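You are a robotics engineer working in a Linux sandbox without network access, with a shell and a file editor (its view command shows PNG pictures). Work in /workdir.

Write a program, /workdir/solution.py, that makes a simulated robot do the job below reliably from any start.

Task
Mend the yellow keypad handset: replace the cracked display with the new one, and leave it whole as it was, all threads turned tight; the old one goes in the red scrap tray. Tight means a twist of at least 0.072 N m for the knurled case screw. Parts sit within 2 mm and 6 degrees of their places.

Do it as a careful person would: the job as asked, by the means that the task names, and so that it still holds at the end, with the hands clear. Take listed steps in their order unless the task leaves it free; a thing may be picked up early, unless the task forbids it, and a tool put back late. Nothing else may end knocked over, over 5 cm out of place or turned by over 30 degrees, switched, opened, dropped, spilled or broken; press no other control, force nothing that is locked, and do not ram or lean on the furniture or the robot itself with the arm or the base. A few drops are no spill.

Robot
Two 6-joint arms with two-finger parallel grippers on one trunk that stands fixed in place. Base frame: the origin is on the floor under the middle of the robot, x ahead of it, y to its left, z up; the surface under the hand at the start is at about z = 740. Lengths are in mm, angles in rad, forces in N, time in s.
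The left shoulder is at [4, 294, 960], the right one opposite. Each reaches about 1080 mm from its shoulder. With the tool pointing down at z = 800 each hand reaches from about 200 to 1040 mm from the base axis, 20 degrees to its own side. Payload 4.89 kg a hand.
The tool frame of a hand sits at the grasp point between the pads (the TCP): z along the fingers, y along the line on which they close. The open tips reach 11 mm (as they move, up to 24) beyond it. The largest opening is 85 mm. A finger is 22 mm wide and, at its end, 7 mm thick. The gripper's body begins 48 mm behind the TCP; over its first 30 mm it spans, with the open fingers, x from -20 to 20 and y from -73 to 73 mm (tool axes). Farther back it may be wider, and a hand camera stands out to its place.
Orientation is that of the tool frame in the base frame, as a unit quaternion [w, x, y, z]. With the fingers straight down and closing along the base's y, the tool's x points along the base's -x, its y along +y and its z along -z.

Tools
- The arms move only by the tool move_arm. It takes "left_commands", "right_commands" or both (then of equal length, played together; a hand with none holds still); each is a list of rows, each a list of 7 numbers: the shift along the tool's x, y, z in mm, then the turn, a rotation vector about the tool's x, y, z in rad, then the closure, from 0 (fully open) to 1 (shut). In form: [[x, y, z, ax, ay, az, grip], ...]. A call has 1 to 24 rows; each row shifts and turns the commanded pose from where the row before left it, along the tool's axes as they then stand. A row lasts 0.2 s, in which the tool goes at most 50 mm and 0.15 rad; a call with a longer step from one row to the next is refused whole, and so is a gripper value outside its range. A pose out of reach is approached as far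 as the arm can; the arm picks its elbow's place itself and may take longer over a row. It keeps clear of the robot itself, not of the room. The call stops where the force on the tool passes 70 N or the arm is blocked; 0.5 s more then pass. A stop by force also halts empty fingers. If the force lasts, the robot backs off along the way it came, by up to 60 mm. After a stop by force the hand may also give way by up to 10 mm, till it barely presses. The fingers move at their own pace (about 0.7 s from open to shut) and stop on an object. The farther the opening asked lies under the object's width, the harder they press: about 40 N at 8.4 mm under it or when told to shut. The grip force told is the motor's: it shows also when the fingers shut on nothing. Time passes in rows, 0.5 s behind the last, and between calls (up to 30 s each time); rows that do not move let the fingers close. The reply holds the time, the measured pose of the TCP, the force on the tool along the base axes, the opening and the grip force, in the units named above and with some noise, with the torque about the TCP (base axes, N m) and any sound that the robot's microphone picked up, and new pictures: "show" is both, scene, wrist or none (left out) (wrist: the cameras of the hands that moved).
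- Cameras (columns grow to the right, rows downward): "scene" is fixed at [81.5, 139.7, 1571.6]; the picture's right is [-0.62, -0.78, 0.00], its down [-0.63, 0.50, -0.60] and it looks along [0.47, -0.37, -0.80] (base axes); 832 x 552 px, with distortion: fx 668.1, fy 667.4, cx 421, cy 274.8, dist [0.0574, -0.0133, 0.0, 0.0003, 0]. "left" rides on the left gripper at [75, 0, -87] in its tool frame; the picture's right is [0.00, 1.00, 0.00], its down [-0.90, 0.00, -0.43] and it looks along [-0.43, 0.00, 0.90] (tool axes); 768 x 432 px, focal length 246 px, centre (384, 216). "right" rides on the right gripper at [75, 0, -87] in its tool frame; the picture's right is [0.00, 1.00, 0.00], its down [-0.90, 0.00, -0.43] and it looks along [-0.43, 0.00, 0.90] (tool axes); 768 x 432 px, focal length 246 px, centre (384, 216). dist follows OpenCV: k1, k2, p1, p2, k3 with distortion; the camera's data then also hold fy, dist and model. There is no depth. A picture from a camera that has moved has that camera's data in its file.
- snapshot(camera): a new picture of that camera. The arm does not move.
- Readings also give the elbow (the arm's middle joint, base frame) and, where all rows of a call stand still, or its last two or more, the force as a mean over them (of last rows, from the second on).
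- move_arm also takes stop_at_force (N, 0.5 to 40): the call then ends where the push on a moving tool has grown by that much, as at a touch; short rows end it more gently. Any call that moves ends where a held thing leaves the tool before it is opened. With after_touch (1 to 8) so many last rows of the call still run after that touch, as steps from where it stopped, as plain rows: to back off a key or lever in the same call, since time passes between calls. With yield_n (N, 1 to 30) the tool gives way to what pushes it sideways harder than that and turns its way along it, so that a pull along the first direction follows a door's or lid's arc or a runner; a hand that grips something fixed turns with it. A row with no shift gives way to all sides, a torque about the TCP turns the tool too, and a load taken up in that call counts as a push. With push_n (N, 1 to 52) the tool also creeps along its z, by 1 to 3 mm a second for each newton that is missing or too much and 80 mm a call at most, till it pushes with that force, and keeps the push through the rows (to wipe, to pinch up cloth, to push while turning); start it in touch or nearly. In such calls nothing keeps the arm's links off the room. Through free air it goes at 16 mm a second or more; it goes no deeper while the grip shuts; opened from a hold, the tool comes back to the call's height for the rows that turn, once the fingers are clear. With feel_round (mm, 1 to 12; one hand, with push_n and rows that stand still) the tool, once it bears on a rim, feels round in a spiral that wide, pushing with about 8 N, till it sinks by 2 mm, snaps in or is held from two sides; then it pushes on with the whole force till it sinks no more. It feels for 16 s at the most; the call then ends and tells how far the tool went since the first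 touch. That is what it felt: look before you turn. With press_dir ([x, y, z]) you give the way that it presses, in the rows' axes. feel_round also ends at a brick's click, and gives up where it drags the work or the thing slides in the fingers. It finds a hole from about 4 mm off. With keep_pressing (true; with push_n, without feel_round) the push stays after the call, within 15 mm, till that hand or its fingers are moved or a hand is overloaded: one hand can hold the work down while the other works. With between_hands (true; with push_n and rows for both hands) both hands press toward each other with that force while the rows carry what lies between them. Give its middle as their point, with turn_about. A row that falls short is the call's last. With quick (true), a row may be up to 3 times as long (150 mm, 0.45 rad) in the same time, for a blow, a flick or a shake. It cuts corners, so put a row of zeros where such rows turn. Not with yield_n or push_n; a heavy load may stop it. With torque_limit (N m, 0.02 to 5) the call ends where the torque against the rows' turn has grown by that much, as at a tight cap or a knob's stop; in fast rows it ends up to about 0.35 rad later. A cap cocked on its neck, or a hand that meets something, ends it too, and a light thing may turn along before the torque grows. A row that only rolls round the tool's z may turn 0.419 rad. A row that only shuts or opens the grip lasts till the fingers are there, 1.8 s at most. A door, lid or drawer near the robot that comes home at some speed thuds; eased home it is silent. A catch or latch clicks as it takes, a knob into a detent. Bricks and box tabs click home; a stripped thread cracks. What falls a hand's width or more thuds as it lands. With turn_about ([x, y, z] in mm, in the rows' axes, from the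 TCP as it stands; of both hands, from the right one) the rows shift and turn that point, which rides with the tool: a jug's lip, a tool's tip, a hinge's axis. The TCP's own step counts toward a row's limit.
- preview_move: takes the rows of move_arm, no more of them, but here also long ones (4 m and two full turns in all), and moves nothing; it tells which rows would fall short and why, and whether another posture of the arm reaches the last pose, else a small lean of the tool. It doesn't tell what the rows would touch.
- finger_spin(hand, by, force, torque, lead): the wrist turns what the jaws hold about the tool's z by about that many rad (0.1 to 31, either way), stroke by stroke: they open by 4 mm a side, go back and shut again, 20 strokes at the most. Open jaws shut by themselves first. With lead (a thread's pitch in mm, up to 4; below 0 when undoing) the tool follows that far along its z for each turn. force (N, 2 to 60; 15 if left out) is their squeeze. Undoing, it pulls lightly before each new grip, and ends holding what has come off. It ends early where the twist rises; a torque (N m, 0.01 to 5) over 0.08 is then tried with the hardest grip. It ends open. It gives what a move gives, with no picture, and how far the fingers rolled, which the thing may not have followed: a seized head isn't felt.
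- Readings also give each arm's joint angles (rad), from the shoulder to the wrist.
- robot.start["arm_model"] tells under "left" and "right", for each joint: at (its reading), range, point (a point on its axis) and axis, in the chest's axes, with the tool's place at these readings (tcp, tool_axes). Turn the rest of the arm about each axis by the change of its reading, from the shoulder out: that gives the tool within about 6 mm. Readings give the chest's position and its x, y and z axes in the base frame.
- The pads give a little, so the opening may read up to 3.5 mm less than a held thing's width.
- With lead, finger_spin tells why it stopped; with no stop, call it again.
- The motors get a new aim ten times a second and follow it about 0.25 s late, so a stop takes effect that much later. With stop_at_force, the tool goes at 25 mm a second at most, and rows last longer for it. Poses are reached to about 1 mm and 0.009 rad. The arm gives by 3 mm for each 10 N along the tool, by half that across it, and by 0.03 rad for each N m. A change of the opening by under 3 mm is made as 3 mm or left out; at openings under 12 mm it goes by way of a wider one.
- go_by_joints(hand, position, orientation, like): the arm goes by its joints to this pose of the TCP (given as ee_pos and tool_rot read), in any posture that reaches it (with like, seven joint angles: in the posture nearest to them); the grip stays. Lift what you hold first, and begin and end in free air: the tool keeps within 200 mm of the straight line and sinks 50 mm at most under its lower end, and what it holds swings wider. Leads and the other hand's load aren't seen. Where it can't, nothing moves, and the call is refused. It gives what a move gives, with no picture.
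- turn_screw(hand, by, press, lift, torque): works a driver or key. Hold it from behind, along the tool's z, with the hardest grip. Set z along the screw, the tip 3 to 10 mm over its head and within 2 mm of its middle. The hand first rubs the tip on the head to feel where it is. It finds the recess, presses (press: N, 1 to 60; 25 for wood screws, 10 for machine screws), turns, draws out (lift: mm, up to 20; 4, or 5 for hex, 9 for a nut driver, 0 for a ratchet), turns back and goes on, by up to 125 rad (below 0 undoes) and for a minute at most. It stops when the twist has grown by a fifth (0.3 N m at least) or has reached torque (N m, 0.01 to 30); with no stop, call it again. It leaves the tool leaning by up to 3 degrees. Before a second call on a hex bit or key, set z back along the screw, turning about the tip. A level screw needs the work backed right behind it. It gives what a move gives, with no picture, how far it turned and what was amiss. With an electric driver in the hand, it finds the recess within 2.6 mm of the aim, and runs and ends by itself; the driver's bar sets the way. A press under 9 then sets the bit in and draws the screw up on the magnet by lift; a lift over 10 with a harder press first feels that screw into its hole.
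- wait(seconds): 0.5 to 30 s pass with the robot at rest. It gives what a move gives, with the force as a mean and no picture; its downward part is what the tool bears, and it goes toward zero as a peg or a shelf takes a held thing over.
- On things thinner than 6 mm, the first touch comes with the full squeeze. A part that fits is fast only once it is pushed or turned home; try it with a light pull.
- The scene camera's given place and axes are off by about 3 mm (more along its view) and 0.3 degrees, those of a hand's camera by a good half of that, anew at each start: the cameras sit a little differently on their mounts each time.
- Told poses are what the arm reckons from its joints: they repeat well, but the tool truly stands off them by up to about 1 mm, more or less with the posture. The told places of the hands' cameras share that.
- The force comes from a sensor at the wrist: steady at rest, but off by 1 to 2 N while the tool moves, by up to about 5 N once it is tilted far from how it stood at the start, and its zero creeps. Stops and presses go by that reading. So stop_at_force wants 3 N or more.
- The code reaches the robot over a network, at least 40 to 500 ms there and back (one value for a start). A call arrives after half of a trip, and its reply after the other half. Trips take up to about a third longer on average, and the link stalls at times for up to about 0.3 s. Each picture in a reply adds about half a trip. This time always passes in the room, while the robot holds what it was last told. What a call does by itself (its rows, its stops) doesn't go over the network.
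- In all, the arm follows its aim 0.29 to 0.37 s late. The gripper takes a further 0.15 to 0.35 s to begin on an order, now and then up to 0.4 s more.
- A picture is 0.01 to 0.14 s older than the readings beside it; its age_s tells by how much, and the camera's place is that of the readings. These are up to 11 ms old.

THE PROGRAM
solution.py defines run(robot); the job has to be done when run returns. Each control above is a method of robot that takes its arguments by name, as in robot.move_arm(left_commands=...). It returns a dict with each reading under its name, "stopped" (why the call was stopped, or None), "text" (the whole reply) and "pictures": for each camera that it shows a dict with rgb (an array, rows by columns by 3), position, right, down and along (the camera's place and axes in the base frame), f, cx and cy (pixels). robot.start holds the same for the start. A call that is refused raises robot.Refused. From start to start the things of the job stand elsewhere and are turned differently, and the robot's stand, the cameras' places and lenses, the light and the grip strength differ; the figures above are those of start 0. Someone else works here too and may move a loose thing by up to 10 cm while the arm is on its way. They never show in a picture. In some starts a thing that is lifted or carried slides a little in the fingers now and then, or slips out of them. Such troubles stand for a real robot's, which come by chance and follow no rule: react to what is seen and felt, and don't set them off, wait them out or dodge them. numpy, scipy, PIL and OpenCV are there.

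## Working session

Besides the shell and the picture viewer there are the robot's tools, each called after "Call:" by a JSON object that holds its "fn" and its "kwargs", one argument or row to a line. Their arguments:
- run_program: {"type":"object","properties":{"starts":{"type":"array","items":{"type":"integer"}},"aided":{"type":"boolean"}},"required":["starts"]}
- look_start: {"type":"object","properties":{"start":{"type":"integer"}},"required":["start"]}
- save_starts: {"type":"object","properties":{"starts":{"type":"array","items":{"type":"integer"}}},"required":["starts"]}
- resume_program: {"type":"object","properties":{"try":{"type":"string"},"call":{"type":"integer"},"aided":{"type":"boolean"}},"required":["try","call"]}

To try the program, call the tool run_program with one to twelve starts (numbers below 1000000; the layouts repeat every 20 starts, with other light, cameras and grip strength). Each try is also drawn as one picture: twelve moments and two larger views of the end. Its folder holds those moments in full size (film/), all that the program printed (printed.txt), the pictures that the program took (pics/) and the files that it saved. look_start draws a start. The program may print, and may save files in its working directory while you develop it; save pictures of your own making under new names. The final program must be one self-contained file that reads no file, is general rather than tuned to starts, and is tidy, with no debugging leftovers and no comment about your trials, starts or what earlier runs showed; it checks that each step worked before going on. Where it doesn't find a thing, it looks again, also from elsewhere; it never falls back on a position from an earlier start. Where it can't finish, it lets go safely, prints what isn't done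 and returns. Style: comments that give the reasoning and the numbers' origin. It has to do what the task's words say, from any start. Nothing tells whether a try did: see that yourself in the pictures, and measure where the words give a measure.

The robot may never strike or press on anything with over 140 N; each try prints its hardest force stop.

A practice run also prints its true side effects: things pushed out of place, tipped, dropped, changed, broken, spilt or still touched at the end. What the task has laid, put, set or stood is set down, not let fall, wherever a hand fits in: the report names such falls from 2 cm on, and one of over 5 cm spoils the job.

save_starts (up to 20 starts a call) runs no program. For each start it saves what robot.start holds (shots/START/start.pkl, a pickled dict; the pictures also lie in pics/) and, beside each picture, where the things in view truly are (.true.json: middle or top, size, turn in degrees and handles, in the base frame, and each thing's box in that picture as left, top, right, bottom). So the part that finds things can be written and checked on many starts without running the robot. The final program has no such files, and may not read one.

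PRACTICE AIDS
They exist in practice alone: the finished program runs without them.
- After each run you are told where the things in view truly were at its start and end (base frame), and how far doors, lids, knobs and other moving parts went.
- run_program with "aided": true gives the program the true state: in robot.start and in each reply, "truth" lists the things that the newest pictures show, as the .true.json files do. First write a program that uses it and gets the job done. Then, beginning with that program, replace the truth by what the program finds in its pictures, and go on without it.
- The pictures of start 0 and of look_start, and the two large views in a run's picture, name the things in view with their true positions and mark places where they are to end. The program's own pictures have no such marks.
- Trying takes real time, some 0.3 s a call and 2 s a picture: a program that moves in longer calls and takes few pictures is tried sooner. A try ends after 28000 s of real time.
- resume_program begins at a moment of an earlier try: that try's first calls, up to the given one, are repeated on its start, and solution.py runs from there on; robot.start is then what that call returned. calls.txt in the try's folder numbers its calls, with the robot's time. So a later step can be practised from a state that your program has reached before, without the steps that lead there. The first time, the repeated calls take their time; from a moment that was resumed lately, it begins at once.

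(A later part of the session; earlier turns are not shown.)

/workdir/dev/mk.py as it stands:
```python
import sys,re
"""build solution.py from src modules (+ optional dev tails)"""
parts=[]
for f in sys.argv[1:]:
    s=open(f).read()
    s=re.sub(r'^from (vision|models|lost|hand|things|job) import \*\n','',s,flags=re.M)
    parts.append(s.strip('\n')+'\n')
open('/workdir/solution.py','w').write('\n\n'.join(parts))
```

```bash
cd /workdir && python dev/mkfinal.py && wc solution.py && sed -n 1,420p solution.py
```

```text
unused def run
unused in fallen_pose {'ground'}
unused in grips {'usual'}
1545 lines
 1544 10068 78772 solution.py
"""Replaces the cracked display of the yellow keypad handset, with the right hand and its camera.

The two knurled screws are turned out by the fingers and stood in the screw block. Cover and retainer
(on which keypad and earpiece ride) go onto their stands on the spares board, and the cracked display
into the scrap tray. Then the new display, the retainer, the cover and the screws go in.

Things are found by fitting models of their edges to the pictures, and are measured again from close by
before and after each move. A part that slips out of the fingers is searched for and picked up again.
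Lengths are in mm, angles in rad and forces in N.
"""
import copy

import cv2
import numpy as np
from scipy.spatial.transform import Rotation


# --------------------------------------------------------------------------- poses

def pose(xyz=(0, 0, 0), turn=(0, 0, 0)):
    """4 x 4 pose from a place and a rotation vector."""
    T = np.eye(4)
    T[:3, :3] = Rotation.from_rotvec(turn).as_matrix()
    T[:3, 3] = xyz
    return T


def flat(x, y, z, yaw=0.0):
    return pose((x, y, z), (0, 0, yaw))


def pitched(angle):
    return pose(turn=(0, angle, 0))


def inv(T):
    return np.linalg.inv(T)


def apply(T, points):
    return np.asarray(points, float) @ T[:3, :3].T + T[:3, 3]


def twist(T):
    """Shift and rotation vector of a pose, as six numbers."""
    return np.r_[T[:3, 3], Rotation.from_matrix(T[:3, :3]).as_rotvec()]


def yaw_of(T):
    return float(np.arctan2(T[1, 0], T[0, 0]))


def tilt_of(T):
    return float(np.arccos(np.clip(T[2, 2], -1, 1)))


def levelled(T):
    return flat(*T[:3, 3], yaw_of(T))


def raised(T, dz):
    return pose((0, 0, dz)) @ T


def at_height(T, z):
    return raised(T, z - T[2, 3])


def apart(A, B):
    """The distance between two poses, seen from above."""
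    return float(np.linalg.norm(A[:2, 3] - B[:2, 3]))


def wrap(angle):
    return (angle + np.pi) % (2 * np.pi) - np.pi


def finger_reach(opening):
    """How far the fingertips stand beyond the TCP: they ride on links 57 mm long."""
    return np.sqrt(57.15 ** 2 - (opening / 2 - 4.9) ** 2) - 32.8


# --------------------------------------------------------------------------- edge models

# Colour differences (weights of R, G, B) that rise across an edge from outside to inside.
LIGHT = np.array([1, 1, 1]) / 3
YELLOW = np.array([0.5, 0.5, -1])
GREEN = np.array([-1.0, 1, 0])
RED = np.array([1, -0.5, -0.5])
ORANGE = np.array([1.0, 0, -1])
PALE = np.array([1.0, 0, 0])  # white on the blue cradle
WHITE = np.array([0, 0, 1.0]) # white on the beige bench
ANY = np.zeros(3)             # for outlines whose background varies: any change of colour counts


def outline(centre, size, colour, radius=0.0, wall=0.0, hole=False, spacing=2.0):
    """Edge samples round a level, rounded rectangle (a circle where the radius is half the size).

    A row holds the point, the outward normal in the plane, the colour weights and the height of the
    side wall below the point. Where that wall faces the camera, its foot is the edge that shows.
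    """
    a, b = size[0] / 2 - radius, size[1] / 2 - radius
    samples = []
    for k, (far, half) in enumerate(((a, b), (b, a), (a, b), (b, a))):
        out = np.array([np.cos(k * np.pi / 2), np.sin(k * np.pi / 2)])
        along = np.array([-out[1], out[0]])
        usable = half - (0 if radius else min(1.0, half / 2))   # blur rounds sharp corners off
        count = int(np.ceil(2 * usable / spacing))
        for s in (np.arange(count) + 0.5) / max(count, 1) * 2 - 1:
            samples.append(((far + radius) * out + s * usable * along, out))
        count = int(np.ceil(radius * np.pi / 2 / spacing))
        for t in (np.arange(count) + 0.5) / max(count, 1) * np.pi / 2:
            normal = np.cos(t) * out + np.sin(t) * along
            samples.append((far * out + half * along + radius * normal, normal))
    sign = -1 if hole else 1
    return np.array([[centre[0] + p[0], centre[1] + p[1], centre[2], *(sign * n), *colour, wall]
                     for p, n in samples])


def disc(centre, diameter, colour, wall=0.0, hole=False, spacing=1.5):
    return outline(centre, (diameter, diameter), colour, diameter / 2, wall, hole, spacing)


def shifted(edges, xyz):
    edges = edges.copy()
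    edges[:, :3] += xyz
    return edges


def edge_points(edges, T, eye):
    """The samples as seen from the eye: points in the part's frame, and normals in the base frame."""
    points = edges[:, :3].copy()
    normals = np.c_[edges[:, 3:5], np.zeros(len(edges))] @ T[:3, :3].T
    facing = np.sum((eye - apply(T, points)) * normals, 1) > 0
    points[facing, 2] -= edges[facing, 8]
    return points, normals


# --------------------------------------------------------------------------- pictures

GAMMA = 2.0

# How far a pose may be off its guess (mm along x, y, z and rad about them).
LEVEL = (2, 2, 0.15, 0.001, 0.001, 0.03)
SEATED = (1, 1, 1, 0.015, 0.015, 0.015)
LOOSE = (3, 3, 6, 0.08, 0.08, 0.05)
LEANING = (5, 5, 8, 0.2, 0.2, 0.1)
IN_PADS = (2, 0.7, 0.8, 0.004, 0.02, 0.008)
UPRIGHT = (2, 1, 0.01, 0.001, 0.001, 0.001)


class View:
    """A picture of the hand camera, with the camera's pose and the part of it that the gripper hides."""

    def __init__(self, picture, tool, opening, mount=None):
        # The told places of camera and tool err differently. Things are wanted where the tool finds
        # them, so the camera's place is reckoned from the TCP: the mount leads from there to the lens.
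        axes = np.column_stack([picture[k] for k in ('right', 'down', 'along')])
        self.anchor = pose(tool[:3, 3], Rotation.from_matrix(axes).as_rotvec())
        self.mount = pose(apply(inv(self.anchor), picture['position'])) if mount is None else mount
        self.camera = self.anchor @ self.mount
        self.tool = tool
        self.focal = np.array([picture['f'], picture.get('fy', picture['f'])])
        self.centre = np.array([picture['cx'], picture['cy']]) - 0.5
        rgb = picture['rgb'].astype(np.float32)
        self.free = self._free_of_gripper(rgb.shape[:2], opening)
        # Contrast thresholds are given for a picture whose bright quarter begins at 1.
        rgb /= max(np.percentile(rgb[self.free > 0].mean(1), 75), 1.0)
        self.rgb = cv2.GaussianBlur(rgb, (0, 0), 0.6)
        # The lens blurs light, not pixel values: in those, bright things look bigger than they are.
        self.light = cv2.GaussianBlur(rgb ** GAMMA, (0, 0), 0.6)

    def project(self, points, camera=None):
        local = apply(inv(self.camera if camera is None else camera), points)
        return self.centre + self.focal * local[..., :2] / np.maximum(local[..., 2:], 1.0)

    def sample(self, image, pixels):
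        pixels = pixels.astype(np.float32)
        return cv2.remap(image, pixels[..., 0], pixels[..., 1], cv2.INTER_LINEAR, borderValue=0)

    def _free_of_gripper(self, shape, opening):
        free = np.full(shape, 1, np.uint8)
        tip, inner = finger_reach(opening), opening / 2
        for side in (-1, 1):
            pad = [(x, y, z) for x in (-11, 11) for y in (inner, inner + 7.5) for z in (tip, tip - 38)]
            links = [(x, y, z) for x in (-14, 14) for y, z in
                     ((inner + 5, tip - 45), (inner + 26, tip - 43))]
            links += [(x, y, -62) for x in (-20, 20) for y in (16, 66)]
            for box in (pad, links):
                pixels = self.project(apply(self.tool, np.array(box) * (1, side, 1)))
                cv2.fillConvexPoly(free, cv2.convexHull(np.round(pixels).astype(np.int32)), 0)
        palm = [(x, y, z) for x in (-20, 20) for y in (-30, 30) for z in (-57, -70)]
        pixels = self.project(apply(self.tool, palm))
        cv2.fillConvexPoly(free, cv2.convexHull(np.round(pixels).astype(np.int32)), 0)
        # The margin covers the error of the camera's told mount.
        return cv2.erode(free, np.ones((9, 9), np.uint8), borderValue=0).astype(np.float32)

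    def hide(self, edges, T):
        """Leaves out of account what a thing covers, so that its edges aren't taken for another's."""
        feet = edges[:, :3] * (1, 1, 0)
        pixels = self.project(apply(T, np.vstack([edges[:, :3], feet])))
        hull = cv2.convexHull(np.round(pixels).astype(np.int32))
        cv2.fillConvexPoly(self.free, hull, 0)
        cv2.polylines(self.free, [hull], True, 0, 5)

    def in_sight(self, edges, T):
        """The share of the samples that the picture would show."""
        return self.sample(self.free, self.project(apply(T, edges[:, :3]))[None]).mean()

    def find_edges(self, edges, T, reach):
        """Looks across each sample for its edge, up to reach pixels either way.

        Returns the samples in sight: their points, the edge's normal and place in the picture, and
        whether one was found.
        """
        points, normals = edge_points(edges, T, self.camera[:3, 3])
        world = apply(T, points)
        at = self.project(world)
        tangent = self.project(world + 0.1 * np.cross(T[:3, 2], normals)) - at
        tangent /= np.linalg.norm(tangent, axis=1, keepdims=True) + 1e-9
        across = np.c_[tangent[:, 1], -tangent[:, 0]]
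        across *= np.sign(np.sum(across * (self.project(world + 0.1 * normals) - at), 1))[:, None]
        seen = self.sample(self.free, at[None])[0] > 0.99
        offsets = np.arange(-reach - 1.5, reach + 1.51, 0.5)
        line = at[:, None] + offsets[None, :, None] * across[:, None]

        def steps(image):
            profile = sum(self.sample(image, line + s * tangent[:, None]) for s in (-1, 0, 1)) / 3
            change, colours = profile[:, :-4] - profile[:, 4:], edges[:, 5:8]
            return np.where(colours.any(1)[:, None], np.einsum('nkc,nc->nk', change, colours),
                            np.sqrt(np.mean(change ** 2, 2)))

        step, contrast = steps(self.light), steps(self.rgb)[:, 1:-1]
        left, mid, right = step[:, :-2], step[:, 1:-1], step[:, 2:]
        offsets = offsets[3:-3]
        # Of the peaks, a near one is preferred unless a far one is much stronger.
        worth = np.where((mid >= left) & (mid > right) & (contrast > 0.03),
                         np.sqrt(np.abs(contrast)) / (1 + (offsets / reach) ** 2), 0)
        rows, best = np.arange(len(at)), worth.argmax(1)
        left, mid, right = left[rows, best], mid[rows, best], right[rows, best]
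        found = worth[rows, best] > 0
        fine = np.where(found, 0.25 * (right - left) / np.maximum(2 * mid - left - right, 1e-6), 0)
        place = at + (offsets[best] + fine)[:, None] * across
        return points[seen], across[seen], place[seen], found[seen]

    def fit(self, edges, T, spread):
        return fit([self], edges, T, spread)

    def search(self, edges, poses, reach, cell):
        """Slides each of the poses, which share one place, to where it suits the edges best. The best come first."""
        centre = poses[0][:3, 3]
        cells = int(np.ceil(reach / cell))
        margin = int(np.ceil(np.linalg.norm(edges[:, :3], axis=1).max() / cell)) + 1
        axis = np.arange(-cells - margin, cells + margin + 1) * cell
        grid = np.stack([*np.meshgrid(axis, axis, indexing='ij'), np.zeros((len(axis),) * 2)], -1) + centre
        blur = max(0.5, 0.5 * cell * self.focal[0] / np.linalg.norm(self.camera[:3, 3] - centre))
        smooth = cv2.GaussianBlur(self.rgb, (0, 0), blur)
        maps = {}

        def slopes(level, colour):
            """Unit gradients of a top view at that level, as complex numbers; faint ones count for less."""
            if (level, colour) not in maps:
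                pixels = self.project(grid + (0, 0, level * cell))
                gx, gy = np.gradient(cv2.GaussianBlur(self.sample(smooth, pixels), (0, 0), 0.8), axis=(0, 1))
                slope = gx + 1j * gy
                # Squaring doubles the angle, which drops an edge's sign.
                slope = slope @ np.float32(colour) if any(colour) else np.mean(slope ** 2, 2)
                faint = 0.02 if any(colour) else 0.02 ** 2
                maps[level, colour] = slope * (self.sample(self.free, pixels) > 0.99) / (np.abs(slope) + faint)
            return maps[level, colour]

        ranking, size = [], 2 * cells + 1
        colours = [tuple(colour) for colour in edges[:, 5:8]]
        for T in poses:
            points, normals = edge_points(edges, T, self.camera[:3, 3])
            places = np.round((apply(T, points) - centre) / cell).astype(int) + (margin, margin, 0)
            score = np.zeros((size, size), np.float32)
            for (i, j, level), normal, colour in zip(places, normals, colours):
                inward = complex(-normal[0], normal[1]) ** (1 if any(colour) else 2)
                score += (inward * slopes(level, colour)[i:i + size, j:j + size]).real
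            i, j = np.unravel_index(score.argmax(), score.shape)
            ranking.append((score[i, j], flat((i - cells) * cell, (j - cells) * cell, 0) @ T))
        return [T for _, T in sorted(ranking, key=lambda entry: -entry[0])]

    def find(self, edges, near, reach, period):
        """A level thing's pose: searches coarsely through all turns that look different, then finely."""
        size = np.hypot(edges[:, 0], edges[:, 1]).max()
        cell = np.clip(min(reach / 30, size / 8), 1, 3)
        # One step of the turn moves the farthest edge by two cells.
        step = 2 * cell / size
        turns = np.arange(-period / 2, period / 2, step) if period else np.zeros(1)
        T = self.search(edges, [levelled(near) @ flat(0, 0, 0, turn) for turn in turns], reach, cell)[0]
        turns = step * np.linspace(-0.75, 0.75, 7) if period else turns
        return self.search(edges, [T @ flat(0, 0, 0, turn) for turn in turns], 2 * cell, max(cell / 3, 0.7))[0]

    def find_leaning(self, edges, near, reach):
        """The likeliest poses of a flat part that has fallen onto the bench at near, or onto what stands there.

        A fall from the hand's height turns a part by less than 0.6 rad, and leaves no edge more
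        than 36 mm above the opposite one.
        """
        half, cell = np.abs(edges[:, :2]).max(0), 2.5
        step = 2 * cell / np.hypot(*half)
        rises = [[rise for rise in range(-18, 19, 6) if abs(rise) < 0.7 * h] for h in half]
        poses = [raised(near, floor + abs(dx) + abs(dy)) @ flat(0, 0, 0, turn)
                 @ pose(turn=(np.arcsin(dy / half[1]), np.arcsin(dx / half[0]), 0))
                 for floor in (1, 11, 21) for dx in rises[0] for dy in rises[1] if floor + abs(dx) + abs(dy) < 28
                 for turn in step * np.arange(-(0.6 // step), 0.6 // step + 1)]
        return self.search(edges[::len(edges) // 70 + 1], poses, reach, cell)[:12]


def robust_solve(misses, start, spread, reach):
    """Least squares on misses in pixels, with outliers faded out and each unknown held near zero."""
    x, spread = np.array(start, float), np.array(spread, float)
    for scale in np.geomspace(max(reach, 0.5), max(reach / 4, 0.4), 4):
        now = misses(x)
        slope = np.column_stack([(misses(x + 1e-3 * d) - now) / 1e-3 for d in np.diag(spread)])
        # Neighbouring samples err alike, so each counts as good to a pixel only.
        weight = 1 / (1 + (now / scale) ** 2) ** 2
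        normal = slope.T @ (weight[:, None] * slope) + np.eye(len(x))
        x -= spread * np.linalg.solve(normal, slope.T @ (weight * now) + x / spread)
    return x


def edge_misses(view, sighting, T, camera=None):
    """By how many pixels the samples of a thing at T miss the edges that were found for them."""
    points, across, place, found = sighting
    return np.sum((view.project(apply(T, points), camera) - place) * across, 1)[found]


def fit(views, edges, T, spread, reaches=(4, 2.5, 1.5, 1.5)):
    """Refines a thing's pose by its edges. Spread: how far each of the six numbers may be off.

    Returns the pose and the share of the samples in sight that lie on an edge.
    """
    start, change = T, np.zeros(6)

    def misses(c):
        return np.concatenate([edge_misses(*pair, start @ pose(c[:3], c[3:])) for pair in zip(views, sightings)])

    for reach in reaches:
        sightings = [view.find_edges(edges, T, reach) for view in views]
        if len(misses(change)) < 6:
            return T, 0.0
        change = robust_solve(misses, change, spread, reach)
        T = start @ pose(change[:3], change[3:])
    in_sight = sum(len(found) for *_, found in sightings)
    return T, np.sum(np.abs(misses(change)) < 0.7) / max(in_sight, 0.3 * len(edges) * len(views))


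def calibrate(views, edges, T, height_spread):
    """The camera's true mount and the pose of a level thing, from views of it from all round.

    The thing stays put while the camera's error turns with the hand, which tells the two apart.
    """
    sightings = [view.find_edges(edges, view.fit(edges, view.find(edges, T, 15, 0), LOOSE)[0], 1.5)
                 for view in views]

    def misses(c):
        thing, mount = T @ pose(c[6:9], c[9:]), views[0].mount @ pose(c[:3], c[3:6])
        return np.concatenate([edge_misses(view, sighting, thing, view.anchor @ mount)
                               for view, sighting in zip(views, sightings)])

    x, spread = np.zeros(12), [1.5, 1.5, 2.5, 0.004, 0.004, 0.004, 3, 3, height_spread, 0.002, 0.002, 0.03]
    for reach in (30, 7, 1.5, 1.5):
        x = robust_solve(misses, x, spread, reach)
    share = np.sum(np.abs(misses(x)) < 0.7) / sum(len(found) for *_, found in sightings)
    return views[0].mount @ pose(x[:3], x[3:6]), T @ pose(x[6:9], x[9:]), share


# --------------------------------------------------------------------------- the things of the job
# Sizes are in mm, measured in close-up pictures. A part's frame has its origin in the middle of its
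# underside, and x runs from the keypad's end of the handset to the earpiece's end. The handset's own
# frame lies in the top face of its black body, where display, retainer and cover all rest.

BENCH = 740.0                 # from the robot's description; a touch on the handset refines it
BODY_TOP = 22.0               # above the bench
COVER_TOP = 11.5
SCREW_X = (-61.0, 61.0)
SCREW_HEAD = 7.1              # height of the knurled head; a screw's origin lies under it
SCREW_SHANK = 6.0
SCREW_WIDTH = 13.6
SCREW_BEVEL = 0.8
SCREW_LEAN = 0.84             # the tilt of a screw that rests on its tip and its head's rim
HEAD_MIDDLE = flat(0, 0, SCREW_HEAD / 2)

CRADLE_EDGES = np.vstack([outline((0, 0, -13.9), (171.9, 93.9), -ORANGE, 6.3, spacing=4)]
                         + [disc((x, y, -12.9), 6, PALE, spacing=2) for x in (-79, 79) for y in (-40, 40)])
COVER_EDGES = np.vstack([outline((0, 0, COVER_TOP), (136.1, 58.1), YELLOW, 7.4, wall=COVER_TOP, spacing=3),
                         outline((21, 0, COVER_TOP), (39.7, 37.7), YELLOW, hole=True, spacing=3),
                         outline((-28, 0, COVER_TOP), (40.4, 39.2), YELLOW, hole=True, spacing=3)])
BOSS_EDGES = np.vstack([disc((x, 0, 10), size, colour, hole=hole, spacing=1.2) for x in SCREW_X
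                        for size, colour, hole in ((10.2, YELLOW, False), (3.9, LIGHT, True))])
SHELL_EDGES = np.vstack([outline((0, 0, 0), (136, 58.1), ORANGE, 7.4, wall=10, spacing=4), BOSS_EDGES])
BODY_EDGES = np.vstack([SHELL_EDGES, outline((0, 0, 0.2), (102, 46.1), GREEN, 2, spacing=3)])
RETAINER_EDGES = np.vstack([outline((0, 0, 5.2), (106.5, 50.2), ANY, 2, spacing=3),
                            outline((21, 0, 5.2), (39.8, 37.7), ANY, hole=True, spacing=3)])
KEYPAD_EDGES = np.vstack([outline((x, y, 7.2), (6.2, 10.9), LIGHT, spacing=4)
                          for x in (-16, -8, 0, 8) for y in (-13, 0, 13)]
                         + [outline((16, y, 7.2), (6.2, 10.9), colour, spacing=2)
                            for y, colour in ((-13, RED), (13, GREEN))])
EARPIECE_EDGES = np.vstack([outline((0, 0, 4), (8.6, 22.1), RED, 1, wall=4, spacing=1.5),
                            outline((0, 0, 4), (3, 15.2), RED, hole=True, spacing=1.5)])
TAB_EDGES = outline((-21.6, 0, 4), (2.7, 18.1), ORANGE, spacing=0.8)
DISPLAY_EDGES = np.vstack([outline((0, 0, 4), (45.8, 43.8), ANY, spacing=3), TAB_EDGES])
SCREW_EDGES = disc((0, 0, SCREW_HEAD), 13.5, ANY, wall=SCREW_HEAD, spacing=0.7)
# On the cover the head's side mirrors the yellow, so that its top shows better than its outline.
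HEAD_EDGES = np.vstack([SCREW_EDGES, disc((0, 0, SCREW_HEAD), 13.5, -YELLOW, spacing=0.7)])
BLOCK_EDGES = outline((0, 0, 12), (34.2, 76.2), WHITE, 3.5, spacing=3)
TRAY_EDGES = outline((0, 0, 22), (109.5, 129.7), RED, 10, wall=12, spacing=5)   # its wall tapers, so less of it shows
BOARD_EDGES = np.vstack([outline((0, 0, 5), (290, 200), GREEN, 9, spacing=8),
                         outline((55, 50, 19), (112, 30), LIGHT, spacing=5),
                         outline((73, -50, 16), (94, 32), LIGHT, spacing=5),
                         outline((-100, 50, 12), (28, 28), LIGHT, spacing=5),
                         outline((-30, -50, 12), (8, 18), LIGHT, spacing=5)])

# What stands in the fingers' way, as boxes: x and y of the middle, height of the top, length, width.
HANDSET_BOXES = [(0, 0, 0, 136, 58), (0, 0, -13.9, 172, 94), *[(x, 0, 10, 10, 10) for x in SCREW_X],
                 *[(x, 0, -3, 10, 72) for x in (-57, 57)], *[(0, y, -3, 150, 10) for y in (-17.5, 17.5)]]
BOARD_BOXES = [(0, 0, 5, 290, 200), (55, 50, 19, 112, 30), (73, -50, 16, 94, 32), (-100, 50, 12, 28, 28),
```

```bash
cd /workdir && sed -n 309,332p runs/059_start104/debug.txt | cut -c1-700; ls runs/059_start104; ls runs/059_start104/pics | tail -80 | head -60
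```

```text
#152 t=344.3 bring<insert<fasten n=19 [574.10 -209.60 812.80 | 2 4 -1568] F=[-0.5, -0.1, 0.1] Tz=0.0 w=13.6 ff=32.7 q7=1.71 
#153 PIC look<bring<insert<fasten<fasten_screws
      truth: new display 655,-210,764 y0 t0; lay retainer 635,-210,765 y0 t0; keypad 607,-210,771 y0 t0; iece capsule 682,-210,769 y0 t0;  front cover 635,-210,768 y0 t0; d case screw 574,-209,788 y-38 t0; d case screw 535,-340,753 y53 t0; cked display 676,-390,746 y0 t0; handset body 635,-210,762 y0 t0; screw block 535,-360,746 y0 t0; d scrap tray 675,-390,751 y0 t0; spares board 603,-1,749 y-7 t0
      fit SCREW_EDGES ['UPRIGHT'] [574.15 -209.54 786.95 | 2 4 -1568] q=0.92 d=[0.05 0.09 -0.00 | -0 0 0]
      fit COVER_EDGES ['LEVEL'] [634.90 -209.83 761.81 | 0 0 -2] q=0.99 d=[-0.13 0.00 -0.06 | 0 0 0]
   insert [  0.05   0.09 -25.85]
#154 t=346.0 settle<insert<fasten n=3 [574.50 -209.70 808.00 | 2 4 -1571] F=[-0.1, 0.2, 0.4] Tz=0.01 w=13.6 ff=32.9 q7=1.712 
#155 t=347.5 settle<insert<fasten n=3 [573.80 -210.00 808.60 | -2 -2 -1574] F=[0.0, -0.1, 0.7] Tz=0.0 w=13.6 ff=32.5 q7=1.717 
#156 t=348.9 settle<insert<fasten n=3 [573.80 -210.00 808.40 | -2 -0 -1571] F=[0.4, -0.1, 0.4] Tz=0.0 w=13.6 ff=33.0 q7=1.716 
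#157 t=350.4 settle<insert<fasten n=3 [573.80 -210.00 808.20 | -2 -2 -1574] F=[0.5, 0.1, 0.2] Tz=0.0 w=13.6 ff=33.0 q7=1.717 
#158 t=351.8 settle<insert<fasten n=3 [573.80 -210.00 808.10 | -2 -2 -1571] F=[-0.1, 0.1, -0.1] Tz=0.01 w=13.6 ff=32.6 q7=1.716 
#159 t=353.3 settle<insert<fasten n=3 [573.60 -209.10 808.40 | -2 -2 -1574] F=[-0.7, 0.1, -0.2] Tz=0.0 w=13.6 ff=32.1 q7=1.719 
#160 t=354.7 settle<insert<fasten n=3 [573.60 -209.20 808.60 | 4 7 -1574] F=[-0.1, 0.0, 0.1] Tz=0.02 w=13.6 ff=32.7 q7=1.716 
#161 t=356.2 settle<insert<fasten n=3 [573.80 -210.10 808.60 | -2 -2 -1574] F=[-0.2, 0.0, -0.1] Tz=0.01 w=13.6 ff=32.9 q7=1.717 
#162 t=357.6 settle<insert<fasten n=3 [573.90 -210.10 808.30 | -2 -2 -1571] F=[-0.1, 0.5, 0.2] Tz=0.02 w=13.6 ff=32.7 q7=1.716 
#163 t=359.9 visit<stands<fasten n=5 [573.80 -210.00 811.30 | -2 -2 -1571] F=[-0.6, 0.3, -0.3] Tz=0.0 w=22.0 ff=0.0 q7=1.716 
#164 PIC look<look<visit<stands<fasten
      fit COVER_EDGES ['LEVEL'] [634.70 -210.03 761.80 | 0 -0 -1] q=0.98 d=[-0.20 -0.20 -0.06 | 0 -0 0]
      fit HEAD_EDGES ['UPRIGHT'] [572.99 -208.88 776.16 | -0 -0 -1] q=0.16 d=[-0.71 1.07 -0.00 | -0 -0 0]
   stands [-0.71  1.07  2.8 ] 0.15625
>>> lower screw: it does not stand in its hole
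#165 t=361.6 rescue<fasten<fasten_screws n=3 [573.80 -210.00 811.30 | -2 -2 -1571] F=[-0.35, 0.1, 0.2] Tz=-0.01 w=22.0 ff=0.0 q7=1.716 
#166 t=366.5 inspect<_insp<seek n=14 [573.80 -209.30 811.90 | 4 2 1576] F=[-0.2, 0.4, 0.1] Tz=0.0 w=85.0 ff=0.0 q7=-1.431 
#167 PIC look<inspect<_insp<seek<rescue
calls.txt
debug.txt
film
film.png
pics
printed.txt
solution.py
state_0.pkl
state_103.pkl
state_115.pkl
state_13.pkl
state_132.pkl
state_144.pkl
state_15.pkl
state_65.pkl
state_91.pkl
146_right.json
146_right.png
148_right.json
148_right.png
155_right.json
155_right.png
160_right.json
160_right.png
162_right.json
162_right.png
164_right.json
164_right.png
167_right.json
167_right.png
172_right.json
172_right.png
178_right.json
178_right.png
180_right.json
180_right.png
182_right.json
182_right.png
188_right.json
188_right.png
199_right.json
199_right.png
203_right.json
203_right.png
205_right.json
205_right.png
207_right.json
207_right.png
209_right.json
209_right.png
211_right.json
211_right.png
213_right.json
213_right.png
228_right.json
228_right.png
230_right.json
230_right.png
232_right.json
232_right.png
245_right.json
245_right.png
247_right.json
247_right.png
249_right.json
249_right.png
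260_right.json
260_right.png
269_right.json
269_right.png
271_right.json
271_right.png
273_right.json
273_right.png
275_right.json
275_right.png
```

```bash
cd /workdir && sed -n 420,1000p solution.py
```

```text
BOARD_BOXES = [(0, 0, 5, 290, 200), (55, 50, 19, 112, 30), (73, -50, 16, 94, 32), (-100, 50, 12, 28, 28),
               (-30, -50, 12, 8, 18), (-100, -60, 12, 28, 28)]
RIDER_BOXES = [(-28, 0, 12.2, 42, 42), (47, 0, 9, 9, 22)]   # keypad and earpiece, on the retainer
BLOCK_BOXES = [(0, 0, 12, 34, 76)]
TRAY_BOXES = [(0, 0, 4, 110, 130), *[(x, 0, 22, 7, 130) for x in (-51.5, 51.5)],
              *[(0, y, 22, 110, 7) for y in (-61.5, 61.5)]]


# --------------------------------------------------------------------------- parts that have fallen

WAYS = np.array([(np.cos(t), np.sin(t)) for t in np.linspace(0, 2 * np.pi, 48, endpoint=False)])


def best_of(results):
    return max(results, key=lambda result: result[1])


def plate_pose(views, edges, near, reach):
    """The pose of a flat part that has fallen, and the share of its edges that fit."""
    return best_of(fit(views, edges, T, LEANING, (7, 4, 2.5, 1.5, 1.5))
                   for view in views for T in view.find_leaning(edges, near, reach))


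def dark_spots(views, ground, near, reach):
    """Points just above the ground at which the views agree on a dark spot of a screw head's size, with scores."""
    axis = np.arange(-reach, reach, 1.0)
    grid = np.stack(np.broadcast_arrays(near[0, 3] + axis[:, None], near[1, 3] + axis, 0), -1)
    floor, spots = ground(grid), []
    # The head's middle lies 3.5 to 9.5 mm above what bears it.
    for z in np.arange(floor.min() + 4, floor.max() + 10, 4):
        slope = 0
        for view in views:
            pixels = view.project(grid + (0, 0, z))
            # Opening wipes out the bright shank and the glints.
            light = cv2.morphologyEx(view.sample(view.rgb, pixels).max(2), cv2.MORPH_OPEN, np.ones((5, 5)))
            gx, gy = np.gradient(cv2.GaussianBlur(np.log(light + 0.1), (0, 0), 1.5))
            slope = slope + (gx + 1j * gy) * (view.sample(view.free, pixels) > 0.99) / (np.hypot(gx, gy) + 0.03)
        score = np.mean([(complex(x, -y) * np.roll(slope, (-round(7 * x), -round(7 * y)), (0, 1))).real
                         for x, y in WAYS[::3]], 0) * (np.abs(floor + 6.5 - z) < 5) / len(views)
        peaks = np.argwhere((score == cv2.dilate(score, np.ones((15, 15)))) & (score > 0.3))
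        spots += [(grid[i, j] + (0, 0, z), score[i, j]) for i, j in peaks]
    return sorted(spots, key=lambda spot: -spot[1])[:10]


def dark_outline(view, centre):
    """The pixels at which the dark spot round that point ends."""
    size = SCREW_WIDTH / 2 * view.focal[0] / np.linalg.norm(view.camera[:3, 3] - centre)
    rays = view.project(centre) + WAYS[:, None] * np.arange(0.25 * size, 1.6 * size, 0.25)[:, None]
    light = view.sample(view.rgb, rays).max(2)
    # The first steep rise counts, not a brighter edge beyond it.
    rise = (light[:, 8:] - light[:, :-8]) / (np.maximum.accumulate(light, 1)[:, :-8] + 0.01)
    edge = rays[np.arange(len(WAYS)), rise.argmax(1) + 4]
    return edge[view.sample(view.free, edge[None])[0] > 0.99]


def shank_sign(views, centre, axis):
    """How clearly a thin bright or dark line runs from the head along the axis."""
    ridges = []
    for view in views:
        side = np.cross(axis, view.camera[:3, 3] - centre)
        line = centre + np.outer(SCREW_HEAD / 2 + SCREW_SHANK * np.linspace(0.4, 0.9, 4), axis)
        lines = line + np.outer((-3, 0, 3), side / np.linalg.norm(side))[:, None]
        left, mid, right = view.sample(view.rgb, view.project(lines))
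        ridges.append(np.abs(mid - np.clip(mid, np.minimum(left, right), np.maximum(left, right))).mean())
    return np.mean(ridges)


def screw_pose(views, centre):
    """The pose of a screw that lies anyhow, by its head's outlines, and the share of them that fit."""
    rims = np.vstack([np.c_[WAYS * (SCREW_WIDTH / 2 - inward), np.full(len(WAYS), side * (SCREW_HEAD / 2 - down))]
                      for side in (-1, 1) for inward, down in ((SCREW_BEVEL, 0), (0, SCREW_BEVEL))])

    def refine(tilt, yaw, freedom):
        def posed(c):
            return flat(*(centre + c[:3]), yaw + c[3]) @ pitched(tilt + c[4])

        def misses(c):
            # How far each point lies outside the rims' hull, which is the most in any direction.
            return np.concatenate([np.max(points @ WAYS.T - np.max(view.project(apply(posed(c), rims)) @ WAYS.T, 0), 1)
                                   for view, points in zip(views, outlines)])

        c = np.zeros(5)
        for reach in (4, 2):
            c = robust_solve(misses, c, (3, 3, 3, 0.5, freedom), reach)
        return posed(c), np.sum(np.maximum(1 - np.abs(misses(c)) / 2, 0)) / len(WAYS) / len(views)

    # On level ground a screw rests on its tip or head, on tip and rim, or on its side.
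    rests = [(0, 0), *((SCREW_LEAN, yaw) for yaw in range(6)), *((np.pi / 2, yaw) for yaw in range(3))]
    # The outlines are found the better, the nearer the start is to the head's middle.
    for _ in range(2):
        outlines = [dark_outline(view, centre) for view in views]
        T, share = best_of(refine(*rest, 0.001) for rest in rests)
        centre = T[:3, 3]
    # Any other tilt needs something to lean on, so it has to fit clearly better.
    other, more = best_of(refine(*rest, 0.5) for rest in rests[1:])
    if more > share + 0.04:
        T, share = other, more
    # A shank that points down may be hidden, so that is assumed unless it shows at the other end,
    # where it gives 0.2 or more against the 0.03 of the head's bare face.
    axis = T[:3, 2]
    if shank_sign(views, centre, axis) > shank_sign(views, centre, -axis) + 0.12 * axis[2]:
        T = T @ pitched(np.pi)
    return T @ inv(HEAD_MIDDLE), share


def hand_outline(width):
    """Points on fingers, links and camera while the hand closes on that width, with a margin."""
    fingers = [(x, side * (opening / 2 + dy), dz - finger_reach(opening))
               for opening in (width, width + 11) for side in (-1, 1) for x in (-12, -6, 0, 6, 12)
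               for dy, dz in ((0, 0), (8, 0), (0, 12), (8, 12), (0, 26), (8, 26), (4, 42), (26, 42))]
    return np.array(fingers + [(-100, y, 67) for y in (-25, 25)])


def enters_hole(held):
    """Whether a screw that is held so can be stood in a hole: the shank must show 3 mm below the fingers."""
    corners = apply(inv(held), [(x, 0, -finger_reach(SCREW_WIDTH)) for x in (-11, 11)])
    return held[2, 2] > 0.9 and corners[:, 2].min() > 3 - SCREW_SHANK


def laying_pitch(held):
    """The hand's pitch that sets a screw down as upright as can be, in a pose in which it rests.

    Camera down, the hand can pitch by 0.45 rad before the camera nears the bench; camera up, by 0.87.
    """
    x, y, z = held[:3, 2]
    lean = np.arctan2(x, z)
    rest = 0 if enters_hole(held) else SCREW_LEAN if abs(lean) < 1.75 else np.pi / 2
    return np.clip(np.copysign(rest, lean) - lean, -0.45, 0.87) if abs(y) < 0.5 else 0.0


# --------------------------------------------------------------------------- the arm

FLIP = np.diag([-1.0, 1, -1, 1])
WRIST_LIMIT = 2.95            # the last joint's range is 3.05 either way
WRIST = (0, 0, 242)           # where the wrist's axes meet, seen from the TCP; from the arm's model


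class Mishap(Exception):
    """A move went wrong, for instance because a part slipped out. The step can be tried again."""


class Unfinished(Exception):
    """The job cannot go on; the message says why."""


class Hand:
    """One arm. Its poses are upright: flat(x, y, z, 0) has the fingers down and the camera toward the robot.

    Moves are first queued as rows and then sent together by go(), as every call costs time.
    """

    def __init__(self, robot, side):
        self.robot, self.side = robot, side
        self.mount = None             # the camera's, once it is measured
        self.right_limit = -np.inf    # the wrist stays left of this y
        self.rows = []
        self._read(robot.start)
        self.aim = self.at.copy()
        self.closure = float(np.clip(1 - self.opening / 85, 0, 1))

    def _read(self, reply):
        def told(name):
            return reply[f'{self.side}_{name}']
        w, x, y, z = told('tool_rot')
        self.at = pose(told('ee_pos'), Rotation.from_quat([x, y, z, w]).as_rotvec()) @ FLIP
        self.opening = told('width')
        self.force = np.array(reply.get(f'{self.side}_mean force', told('force')))
        self.torque = told('ft_torque')[2]
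        self.wrist = told('joint angles')[6]

    def _row(self, shift=(0, 0, 0), turn=(0, 0, 0)):
        """Queues one row in the upright axes, rounded as the arm will round it."""
        shift, turn = np.round(shift, 1), np.round(turn, 3)
        self.aim = self.aim @ pose(shift, turn)
        self.wrist -= turn[2]
        self.rows.append([*map(float, FLIP[:3, :3] @ shift), *map(float, FLIP[:3, :3] @ turn), self.closure])

    def rest(self, rows=1):
        for _ in range(rows):
            self._row()
        return self

    def jaws(self, opening):
        self.closure = float(np.clip(1 - opening / 85, 0, 1))
        return self.rest()

    def roll(self, angle):
        """Rolls about the fingers' axis; above 0 is clockwise from above, the way a screw goes in."""
        count = int(np.ceil(abs(angle) / 0.417))
        for step in np.diff(np.round(np.linspace(0, angle, count + 1), 3)):
            self._row(turn=(0, 0, -step))
        return self

    def to(self, goal, step=35.0):
        """Goes straight to the goal, after rolling the way round that the wrist allows."""
        if apply(goal, WRIST)[1] < min(self.right_limit, apply(self.aim, WRIST)[1] - 5):
            raise Unfinished('the arm would come too near the wall')
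        roll = -wrap(yaw_of(goal) - yaw_of(self.aim))
        if abs(self.wrist + roll) > WRIST_LIMIT + 0.05:
            roll -= np.sign(roll) * 2 * np.pi
        if abs(roll) > 0.3:
            self.roll(roll)
        start = self.aim
        change = twist(inv(start) @ goal)
        count = int(max(1, np.ceil(np.linalg.norm(change[:3]) / step), np.ceil(np.linalg.norm(change[3:]) / 0.12)))
        for share in np.arange(1, count + 1) / count:
            row = twist(inv(self.aim) @ start @ pose(share * change[:3], share * change[3:]))
            self._row(row[:3], row[3:])
        return self

    def by(self, dz, step=35.0):
        return self.to(raised(self.aim, dz), step)

    def align(self, goal):
        """Goes to a goal close by. The arm ignores turns under 0.009 rad, so it swings wider and back."""
        return self.to(goal @ flat(0, 0, 0, 0.022)).to(goal)

    def reaches(self, goal):
        """Whether the arm can get to the goal from above; with the tool leaning, the robot's body may be in its way."""
        trial = copy.copy(self)
        trial.rows = []
        trial.to(at_height(goal, self.aim[2, 3]), 500).to(goal, 500)
        return 'fall short' not in self.robot.preview_move(**{f'{self.side}_commands': trial.rows[:24]})['text']

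    def go(self, **options):
        """Sends the queued rows. Returns whether a guarded move ended at a touch."""
        rows, self.rows = self.rows, []
        for first in range(0, len(rows), 24):
            reply = self.robot.move_arm(**{f'{self.side}_commands': rows[first:first + 24]}, show='none', **options)
            self._read(reply)
            why = reply['stopped']
            if why and 'stop_at_force' in options and 'as was asked' in why:
                self.aim = at_height(self.aim, self.at[2, 3])
                return True
            if why or 'out of reach' in reply['text']:
                self.aim = self.at.copy()
                # Where the arm has run into something, another attempt would only do so again.
                raise (Mishap if not why or 'left the tool' in why else Unfinished)(why or 'a pose is out of reach')
        return False

    def arrive(self):
        """Ends a move in free air, and learns from it how the arm's landings lie off their aims."""
        turned = any(np.linalg.norm(row[3:6]) > 0.015 for row in self.rows)
        self.rest().go()
        miss = twist(inv(self.aim) @ self.at)
        if np.linalg.norm(miss[:3]) > 5:
            self.aim = self.at.copy()
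            raise Mishap('the arm fell short of its goal')
        # Each landing scatters by 0.25 mm on its own, so only a part of the miss is taken over.
        self.aim = self.aim @ pose(0.3 * miss[:3], 0.3 * turned * miss[3:])

    def settle(self, goal):
        """Lands the fingertips within 0.35 mm of the goal, seen from above.

        The joints move in steps, which leave the tool up to 1 mm off. A lean too slight to matter
        makes them round differently, so leans along a spiral are tried till one lands well.
        """
        tips = flat(0, 0, -finger_reach(self.opening))
        for k in range(12):
            lean = 0.0015 * np.sqrt(k) * np.array([np.cos(2.4 * k), np.sin(2.4 * k), 0])
            self.to(goal @ flat(0, 0, 3, 0.022)).to(goal @ tips @ pose(turn=lean) @ inv(tips)).arrive()
            if apart(self.at @ tips, goal @ tips) < 0.35 + 0.05 * max(k - 5, 0):
                return

    def lower(self, depth, step=1.5):
        """Goes down by the depth or till it touches; slowly, as a stop takes 0.3 s to act."""
        return self.by(-depth, step).go(stop_at_force=3.5)

    def land(self, height):
        """Goes down to that height, to about 0.4 mm. False if something is in the way."""
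        depth, allowed = self.aim[2, 3] - height, 0.4
        while not self.lower(depth, 2.7):
            miss = self.at[2, 3] - height
            if abs(miss) < allowed:
                return True
            # Steps under 1 mm are ignored by the arm, so it lands anew.
            self.by(2)
            depth, allowed = 2 + miss / 2, allowed + 0.1
        return False

    def press(self, depth=1.2):
        """Leans on what it touches; the arm gives like a spring of 3.3 N a millimetre."""
        self.to(at_height(self.aim, self.at[2, 3] - depth)).rest(2).go()

    def ease(self):
        """Takes a press back: a fingertip that bears on something loose would drag it along as it opens."""
        return self.by(1.6).rest()

    def holds(self, width):
        """The pads give, so the opening reads up to 3.5 mm under the width; empty fingers close further."""
        return abs(self.opening - width + 1) < 3

    def look(self):
        picture = self.robot.snapshot(camera=self.side)['pictures'][self.side]
        return View(picture, self.at @ FLIP, self.opening, self.mount)


# --------------------------------------------------------------------------- what is known of each thing

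# Ribs cover half of a seated display's sides, except for a gap of 9 mm at its upper end. Leaning by
# 20 degrees, the fingers (22 mm wide) get one corner down into that gap and stay clear of the ribs.
CORNER_GRIP = flat(20.2, 0, 0.5) @ pitched(np.radians(20)) @ flat(-11, 0, finger_reach(44))
# A finger that pinches a rib lifts the whole handset. Beside the retainer, x = -43 to -13 is free of ribs.
GAP_GRIP = flat(-28, 0, 1.6 + finger_reach(50))
< truncated lines 305-312 >
...s, self.boxes = name, edges, boxes
        self.period = period          # the turn after which it looks the same
        self.proof = proof            # share of its edges that must fit at a new place; more for plain shapes
        self.at = None
        self.twin = None              # another thing that looks like it

    def bears(self, other):
        if self.at is None or other.at is None:
            return False
        return np.all(np.abs((inv(self.at) @ other.at)[:2, 3]) < np.array(self.boxes[0][3:]) / 2)


class Part(Thing):
    """A flat thing that is carried, as a rule by its two long sides."""

    carry = 17.0                      # height above the handset's body: clear of all, yet under 5 cm from the bench
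    play = (12, 3, 0.1)               # how far it may be off its stand: sideways, upward and in tilt
    turns = (0, 1.2, -1.2, 2.4, -2.4)   # a search covers 0.6 rad either way

    def __init__(self, name, edges, width, tips, ends, seat, store, stand, grip_x=0.0, hover=4.0, **looks):
        half_length, _, height = np.abs(edges[:, :3]).max(0)
        super().__init__(name, edges, [(0, 0, height, 2 * half_length, width)], **looks)
        self.width = width
        self.tips = tips              # the fingertips' height above its underside
        self.slack = height - tips    # how far what lies under the fingers may keep them above their lowest aim
        self.ends = ends              # middle and width of the stretch by which it can be taken lengthwise
        self.seat = flat(*seat)       # its place in the handset's frame
        self.store, self.stand = store, flat(*stand)   # the fixture that it is put aside on, and its place there
        self.grip = flat(grip_x, 0, tips + finger_reach(width))   # the hand's pose in its frame
        self.seat_grip = self.grip    # the same for taking it out of its seat, where ribs may be in the way
        self.hover = hover            # from this height on it may meet something on its way into the seat
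        self.held, self.span = None, width   # its pose in the hand's frame and its width between the pads

    def is_stored(self):
        off = inv(self.store.at @ self.stand) @ self.at
        return np.all(np.array([np.abs(off[:2, 3]).max(), off[2, 3], tilt_of(off)]) < self.play)

    def fallen_pose(self, views, near, ground):
        """Its likeliest pose within 130 mm of near, and how well that fits."""
        return plate_pose(views, self.edges, near, 130)

    def grips(self, usual):
        """Ways to take it as it lies: the hand's pose, the width between the pads and a handicap.

        A part that leans on one long side leaves no room for a finger there, but its ends are free.
        The fingers aim 1.5 mm low, as the height that was seen may be off by that.
        """
        middle, length = self.ends
        lengthwise = flat(middle, 0, self.tips + finger_reach(length), np.pi / 2)
        for grip, width, handicap in ((usual, self.width, 0), (lengthwise, length, 1),
                                      (lengthwise @ flat(0, 0, 0, np.pi), length, 1)):
            for slide in (0, 6, -6):
                yield raised(self.at @ grip @ flat(slide, 0, 0), -1.5), width, handicap + abs(slide) / 6


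class Screw(Part):
    """A case screw, which is taken by its knurled head."""

    carry = 25.0
    play = (2.5, 3, 0.1)
    turns = (0, 0)

    def __init__(self, name, x, block):
        super().__init__(name, SCREW_EDGES, 14, 1.4, None, (x, 0, COVER_TOP), block, (0, 20 * np.sign(x), 12),
                         period=0, proof=0.8)
        self.slack = 1.8

    def fallen_pose(self, views, near, ground):
        results = [(near, 0.0)]
        for centre, darkness in dark_spots(views, ground, near, 130):
            T, share = screw_pose(views, centre)
            # Weighted so, a screw scores like a flat part: above 0.75, where other dark spots stay under 0.65.
            results.append((T, 0.76 * share + 0.38 * darkness))
        return best_of(results)

    def grips(self, usual):
        """Grips across the head or from end to end; the more upright it can then be set down, the better."""
        head, axis = self.at @ HEAD_MIDDLE, self.at[:3, 2]
        for yaw in np.arctan2(axis[1], axis[0]) + np.arange(8) * np.pi / 4:
            for pitch in (0, 0.45, -0.45, 0.7):
                for slide in (0, 6, -6):
                    # The fingertips reach 2.2 mm beyond the head's middle, as they do in the usual grip.
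                    goal = flat(*head[:3, 3], yaw) @ pitched(pitch) @ flat(slide, 0, finger_reach(self.width) - 2.2)
                    held = inv(goal) @ self.at
                    if not 0.2 < abs(held[1, 2]) < 0.95:
                        turn = laying_pitch(held)
                        yield goal, self.width, 4 * tilt_of(pitched(turn) @ held) + abs(turn) + abs(slide) / 12


# --------------------------------------------------------------------------- the job

TIGHT = 0.092                 # N m: the 0.072 asked for, plus twice the scatter of a mean of four readings
LOOK = 50.0                   # TCP above the handset's body: the fingertips pass 7 mm over the screw heads
RIB = 2.0                     # height of the ribs that hold the parts in their seats
STROKE_GAP = 22.0             # opening in which the fingers turn freely round a screw head
THREAD = 2.8                  # a screw that its thread has just taken stands this much higher than a tight one
ACROSS = flat(0, 0, 0, -np.pi / 2)   # turned so, the fingers hide least of the handset from the camera


class Job:
    def __init__(self, robot):
        self.robot = robot
        self.hand = Hand(robot, 'right')
        self.handset = Thing('handset', np.vstack([COVER_EDGES, CRADLE_EDGES, shifted(KEYPAD_EDGES, (-28, 0, 5))]),
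                             HANDSET_BOXES)
        self.board = board = Thing('spares board', BOARD_EDGES, BOARD_BOXES)
        self.block = Thing('screw block', BLOCK_EDGES, BLOCK_BOXES, np.pi, proof=0.8)
        self.tray = Thing('scrap tray', TRAY_EDGES, TRAY_BOXES, np.pi, proof=0.5)
        # The fingers ride off a part unless they cover 2.5 mm of its side, so thin ones are taken low.
        # Cover and retainer are shells: their rims hang 10 and 4 mm below the tops of their stands.
        # Both are too long for the fingers, which take them lengthwise through their windows.
        self.cover = Part('cover', COVER_EDGES, 58, 3.0, (-3.3, 9), (0, 0, 0), board, (55, 50, 9), hover=13.0)
        self.retainer = Part('retainer', RETAINER_EDGES, 50, 1.8, (-26.1, 54.4), (0, 0, 0), board, (73, -50, 12),
                             grip_x=-5.0, hover=7.0)
        self.retainer.boxes += RIDER_BOXES
        self.keypad = Part('keypad', KEYPAD_EDGES, 42, 1.4, (0, 42), (-28, 0, 5), board, CLEARING)
        self.earpiece = Part('earpiece', EARPIECE_EDGES, 22, 0.8, (0, 8.6), (47, 0, 5), board, CLEARING, period=np.pi)
        self.new = Part('new display', DISPLAY_EDGES, 44, 0.8, (0, 46), (20, 0, 0), board, (-100, -60, 12))
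        self.old = Part('cracked display', DISPLAY_EDGES, 44, 0.8, (0, 46), (20, 0, 0), self.tray, (0, 0, 4))
        self.old.play = (35, 14, 1.0)   # anywhere in the tray will do
        self.old.seat_grip = self.new.seat_grip = CORNER_GRIP
        self.retainer.seat_grip = GAP_GRIP
        self.screws = [Screw(f'{end} screw', x, self.block) for end, x in zip(('lower', 'upper'), SCREW_X)]
        self.fixtures = [self.handset, self.block, board, self.tray]
        self.parts = [self.cover, self.retainer, self.old, self.new, *self.screws]
        for one, other in ((self.old, self.new), self.screws):
            one.twin, other.twin = other, one
        self.bench = BENCH
        self.far_limit = np.inf
        self.carried = None

    # ----------------------------------------------------------------------- finding things

    def above(self, T, height=LOOK):
        return at_height(levelled(T), self.bench + BODY_TOP + height)

    def lookout(self, T, yaw, height=LOOK):
        """A pose from which to search round T, as near to it as leaflet and wall allow."""
        x, y = min(T[0, 3], self.far_limit - 60), max(T[1, 3], self.hand.right_limit + 10)
        return self.above(flat(x, y, 0, yaw), height)

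    def surfaces(self, part):
        """Where the part can lie: poses of the surfaces and their half sizes, the upper ones first."""
        return [(raised(self.handset.at, part.seat[2, 3]), (68, 29)),
                (raised(self.block.at, 12), (17, 38)),
                (raised(self.tray.at, 4), (55, 65)),
                (part.store.at @ part.stand, (20, 15)),
                (raised(self.board.at, 5), (145, 100)),
                (flat(0, 0, self.bench), (np.inf, np.inf))]

    def support(self, part, T):
        """The height at which the part would lie at that place."""
        return next(top[2, 3] for top, half in self.surfaces(part) if np.all(np.abs((inv(top) @ T)[:2, 3]) < half))

    def recognise(self, view, thing, reach, near=None):
        """Looks for the thing within reach of its last place, and notes where it is."""
        if thing.twin:
            view.hide(thing.edges, thing.twin.at)
        near, is_part = levelled(thing.at if near is None else near), isinstance(thing, Part)
        heights = [near[2, 3]]
        if is_part:
            near = at_height(near, self.support(thing, near))
            heights = sorted({top[2, 3] for top, _ in self.surfaces(thing)}, key=lambda z: abs(z - near[2, 3]))
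        best, T = -1.0, near

        def try_pose(guess, spread=LEVEL, doubt=0.0):
            nonlocal best, T
            fitted, share = view.fit(thing.edges, guess, spread)
            # A pose in which nothing is known to bear the part has to fit clearly better.
            if is_part and (abs(fitted[2, 3] - self.support(thing, fitted)) > 0.7 or tilt_of(fitted) > 0.02):
                doubt += 0.15
            if share - doubt > best:
                best, T = share - doubt, fitted

        try_pose(near)
        for z in heights:
            if best < 0.85:
                try_pose(view.find(thing.edges, at_height(near, z), reach, thing.period), doubt=0.1 * (best > 0.55))
        if best < 0.8 and is_part and thing.period:
            try_pose(T, LOOSE, 0.05)
        if thing.period > np.pi:
            # The outlines are nearly symmetric, so only the finer edges tell the ends apart.
            try_pose(T @ flat(0, 0, 0, np.pi), doubt=0.03)
        # Of a thing at a new place, more has to show before it is believed.
        share, sight = (0.5, 0.25) if apart(T, near) < 5 else (thing.proof, 0.45)
        if best < share or view.in_sight(thing.edges, T) < sight:
            return False
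        if not is_part:
            T = at_height(levelled(T), near[2, 3])
            # If someone has moved a fixture, what lay on it has gone along.
            for part in self.parts:
                if thing.bears(part) and apart(T, thing.at) > 5:
                    part.at = T @ inv(thing.at) @ part.at
        thing.at = T
        return True

    def hunt(self, fixture):
        """Looks for a fixture that is not at its place from three sides, and from higher up if the hand is empty."""
        for height, reach in [(LOOK, 130)] if self.carried else [(100, 130), (220, 260)]:
            for yaw in (0, np.pi / 2, -np.pi / 2):
                self.hand.to(self.lookout(fixture.at, yaw, height)).arrive()
                if self.recognise(self.look(), fixture, reach):
                    return
        raise Unfinished(f'the {fixture.name} is not to be found')

    def look(self):
        view = self.hand.look()
        if self.carried:
            view.hide(self.carried.edges, self.hand.at @ self.carried.held)
        return view

    def locate(self, thing):
        """Ends with the hand over the thing and its pose measured from there, where errors matter least."""
        for _ in range(4):
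            before = thing.at
            self.hand.to(self.above(self.hand.aim, max(LOOK, self.hand.aim[2, 3] - self.bench - BODY_TOP)))
            self.hand.to(self.above(before)).arrive()
            view = self.look()
            found = self.recognise(view, thing, 40)
            if found and apart(before, thing.at) < 8 and abs(wrap(yaw_of(before) - yaw_of(thing.at))) < 0.2:
                return view
            if isinstance(thing, Part):
                seen, thing.at = thing.at, before
                for fixture in [fixture for fixture in self.fixtures if fixture.bears(thing)]:
                    self.refresh(view, fixture)
                if found:
                    thing.at = seen
                elif apart(before, thing.at) < 1:
                    raise Mishap('it does not lie where it was')
            elif not found:
                self.hunt(thing)
        raise Unfinished(f'the {thing.name} is seen at another place each time')

    def survey(self, things, height, middle):
        """Finds things that stand at that height, from far above the middle and then from round it."""
        wanted = list(things)
        for dx, dy, yaw in ((0, 0, 0), (-100, -120, 0), (-50, 150, 0), (0, 0, np.pi / 2)):
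            x, y = middle[0] + dx, middle[1] + dy
            self.hand.jaws(85).to(flat(x, y, BENCH + 320, yaw), 45).arrive()
            view = self.look()
            for thing in (self.handset, *things):
                if thing in wanted and self.recognise(view, thing, 300, flat(x, y, height)):
                    wanted.remove(thing)
                if thing not in wanted:
                    view.hide(thing.edges, thing.at)
            if not wanted:
                return
        raise Unfinished('not found: ' + ', '.join(thing.name for thing in wanted))

    def gauge(self):
        """Finds the camera's true place on the hand and the handset's true pose."""
        hand, handset = self.hand, self.handset
        views = []
        for yaw in (np.pi / 2, -np.pi / 2, 0):
            hand.to(self.above(flat(*handset.at[:3, 3], yaw)), 45).arrive()
            views.append(self.look())
        edges = np.vstack([COVER_EDGES, CRADLE_EDGES])
        _, T, share = calibrate(views, edges, handset.at, 2.0)
        if share < 0.6:
            raise Mishap('the views of the handset do not agree')
        # Pictures from above cannot tell a high camera from a low bench; a touch on a screw head can.
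        top = self.feel_height(T @ self.screws[0].seat @ flat(0, 0, SCREW_HEAD))
        self.bench = top - SCREW_HEAD - COVER_TOP - BODY_TOP
        hand.mount, T, _ = calibrate(views, edges, at_height(levelled(T), self.bench + BODY_TOP), 0.01)
        # Which end is which is settled now, and the opened handset would not show it.
        handset.at, handset.edges, handset.period = levelled(T), COVER_EDGES, np.pi
        for part in (self.cover, self.retainer, self.keypad, self.earpiece, self.old, *self.screws):
            part.at = handset.at @ part.seat

    def feel_height(self, spot):
```

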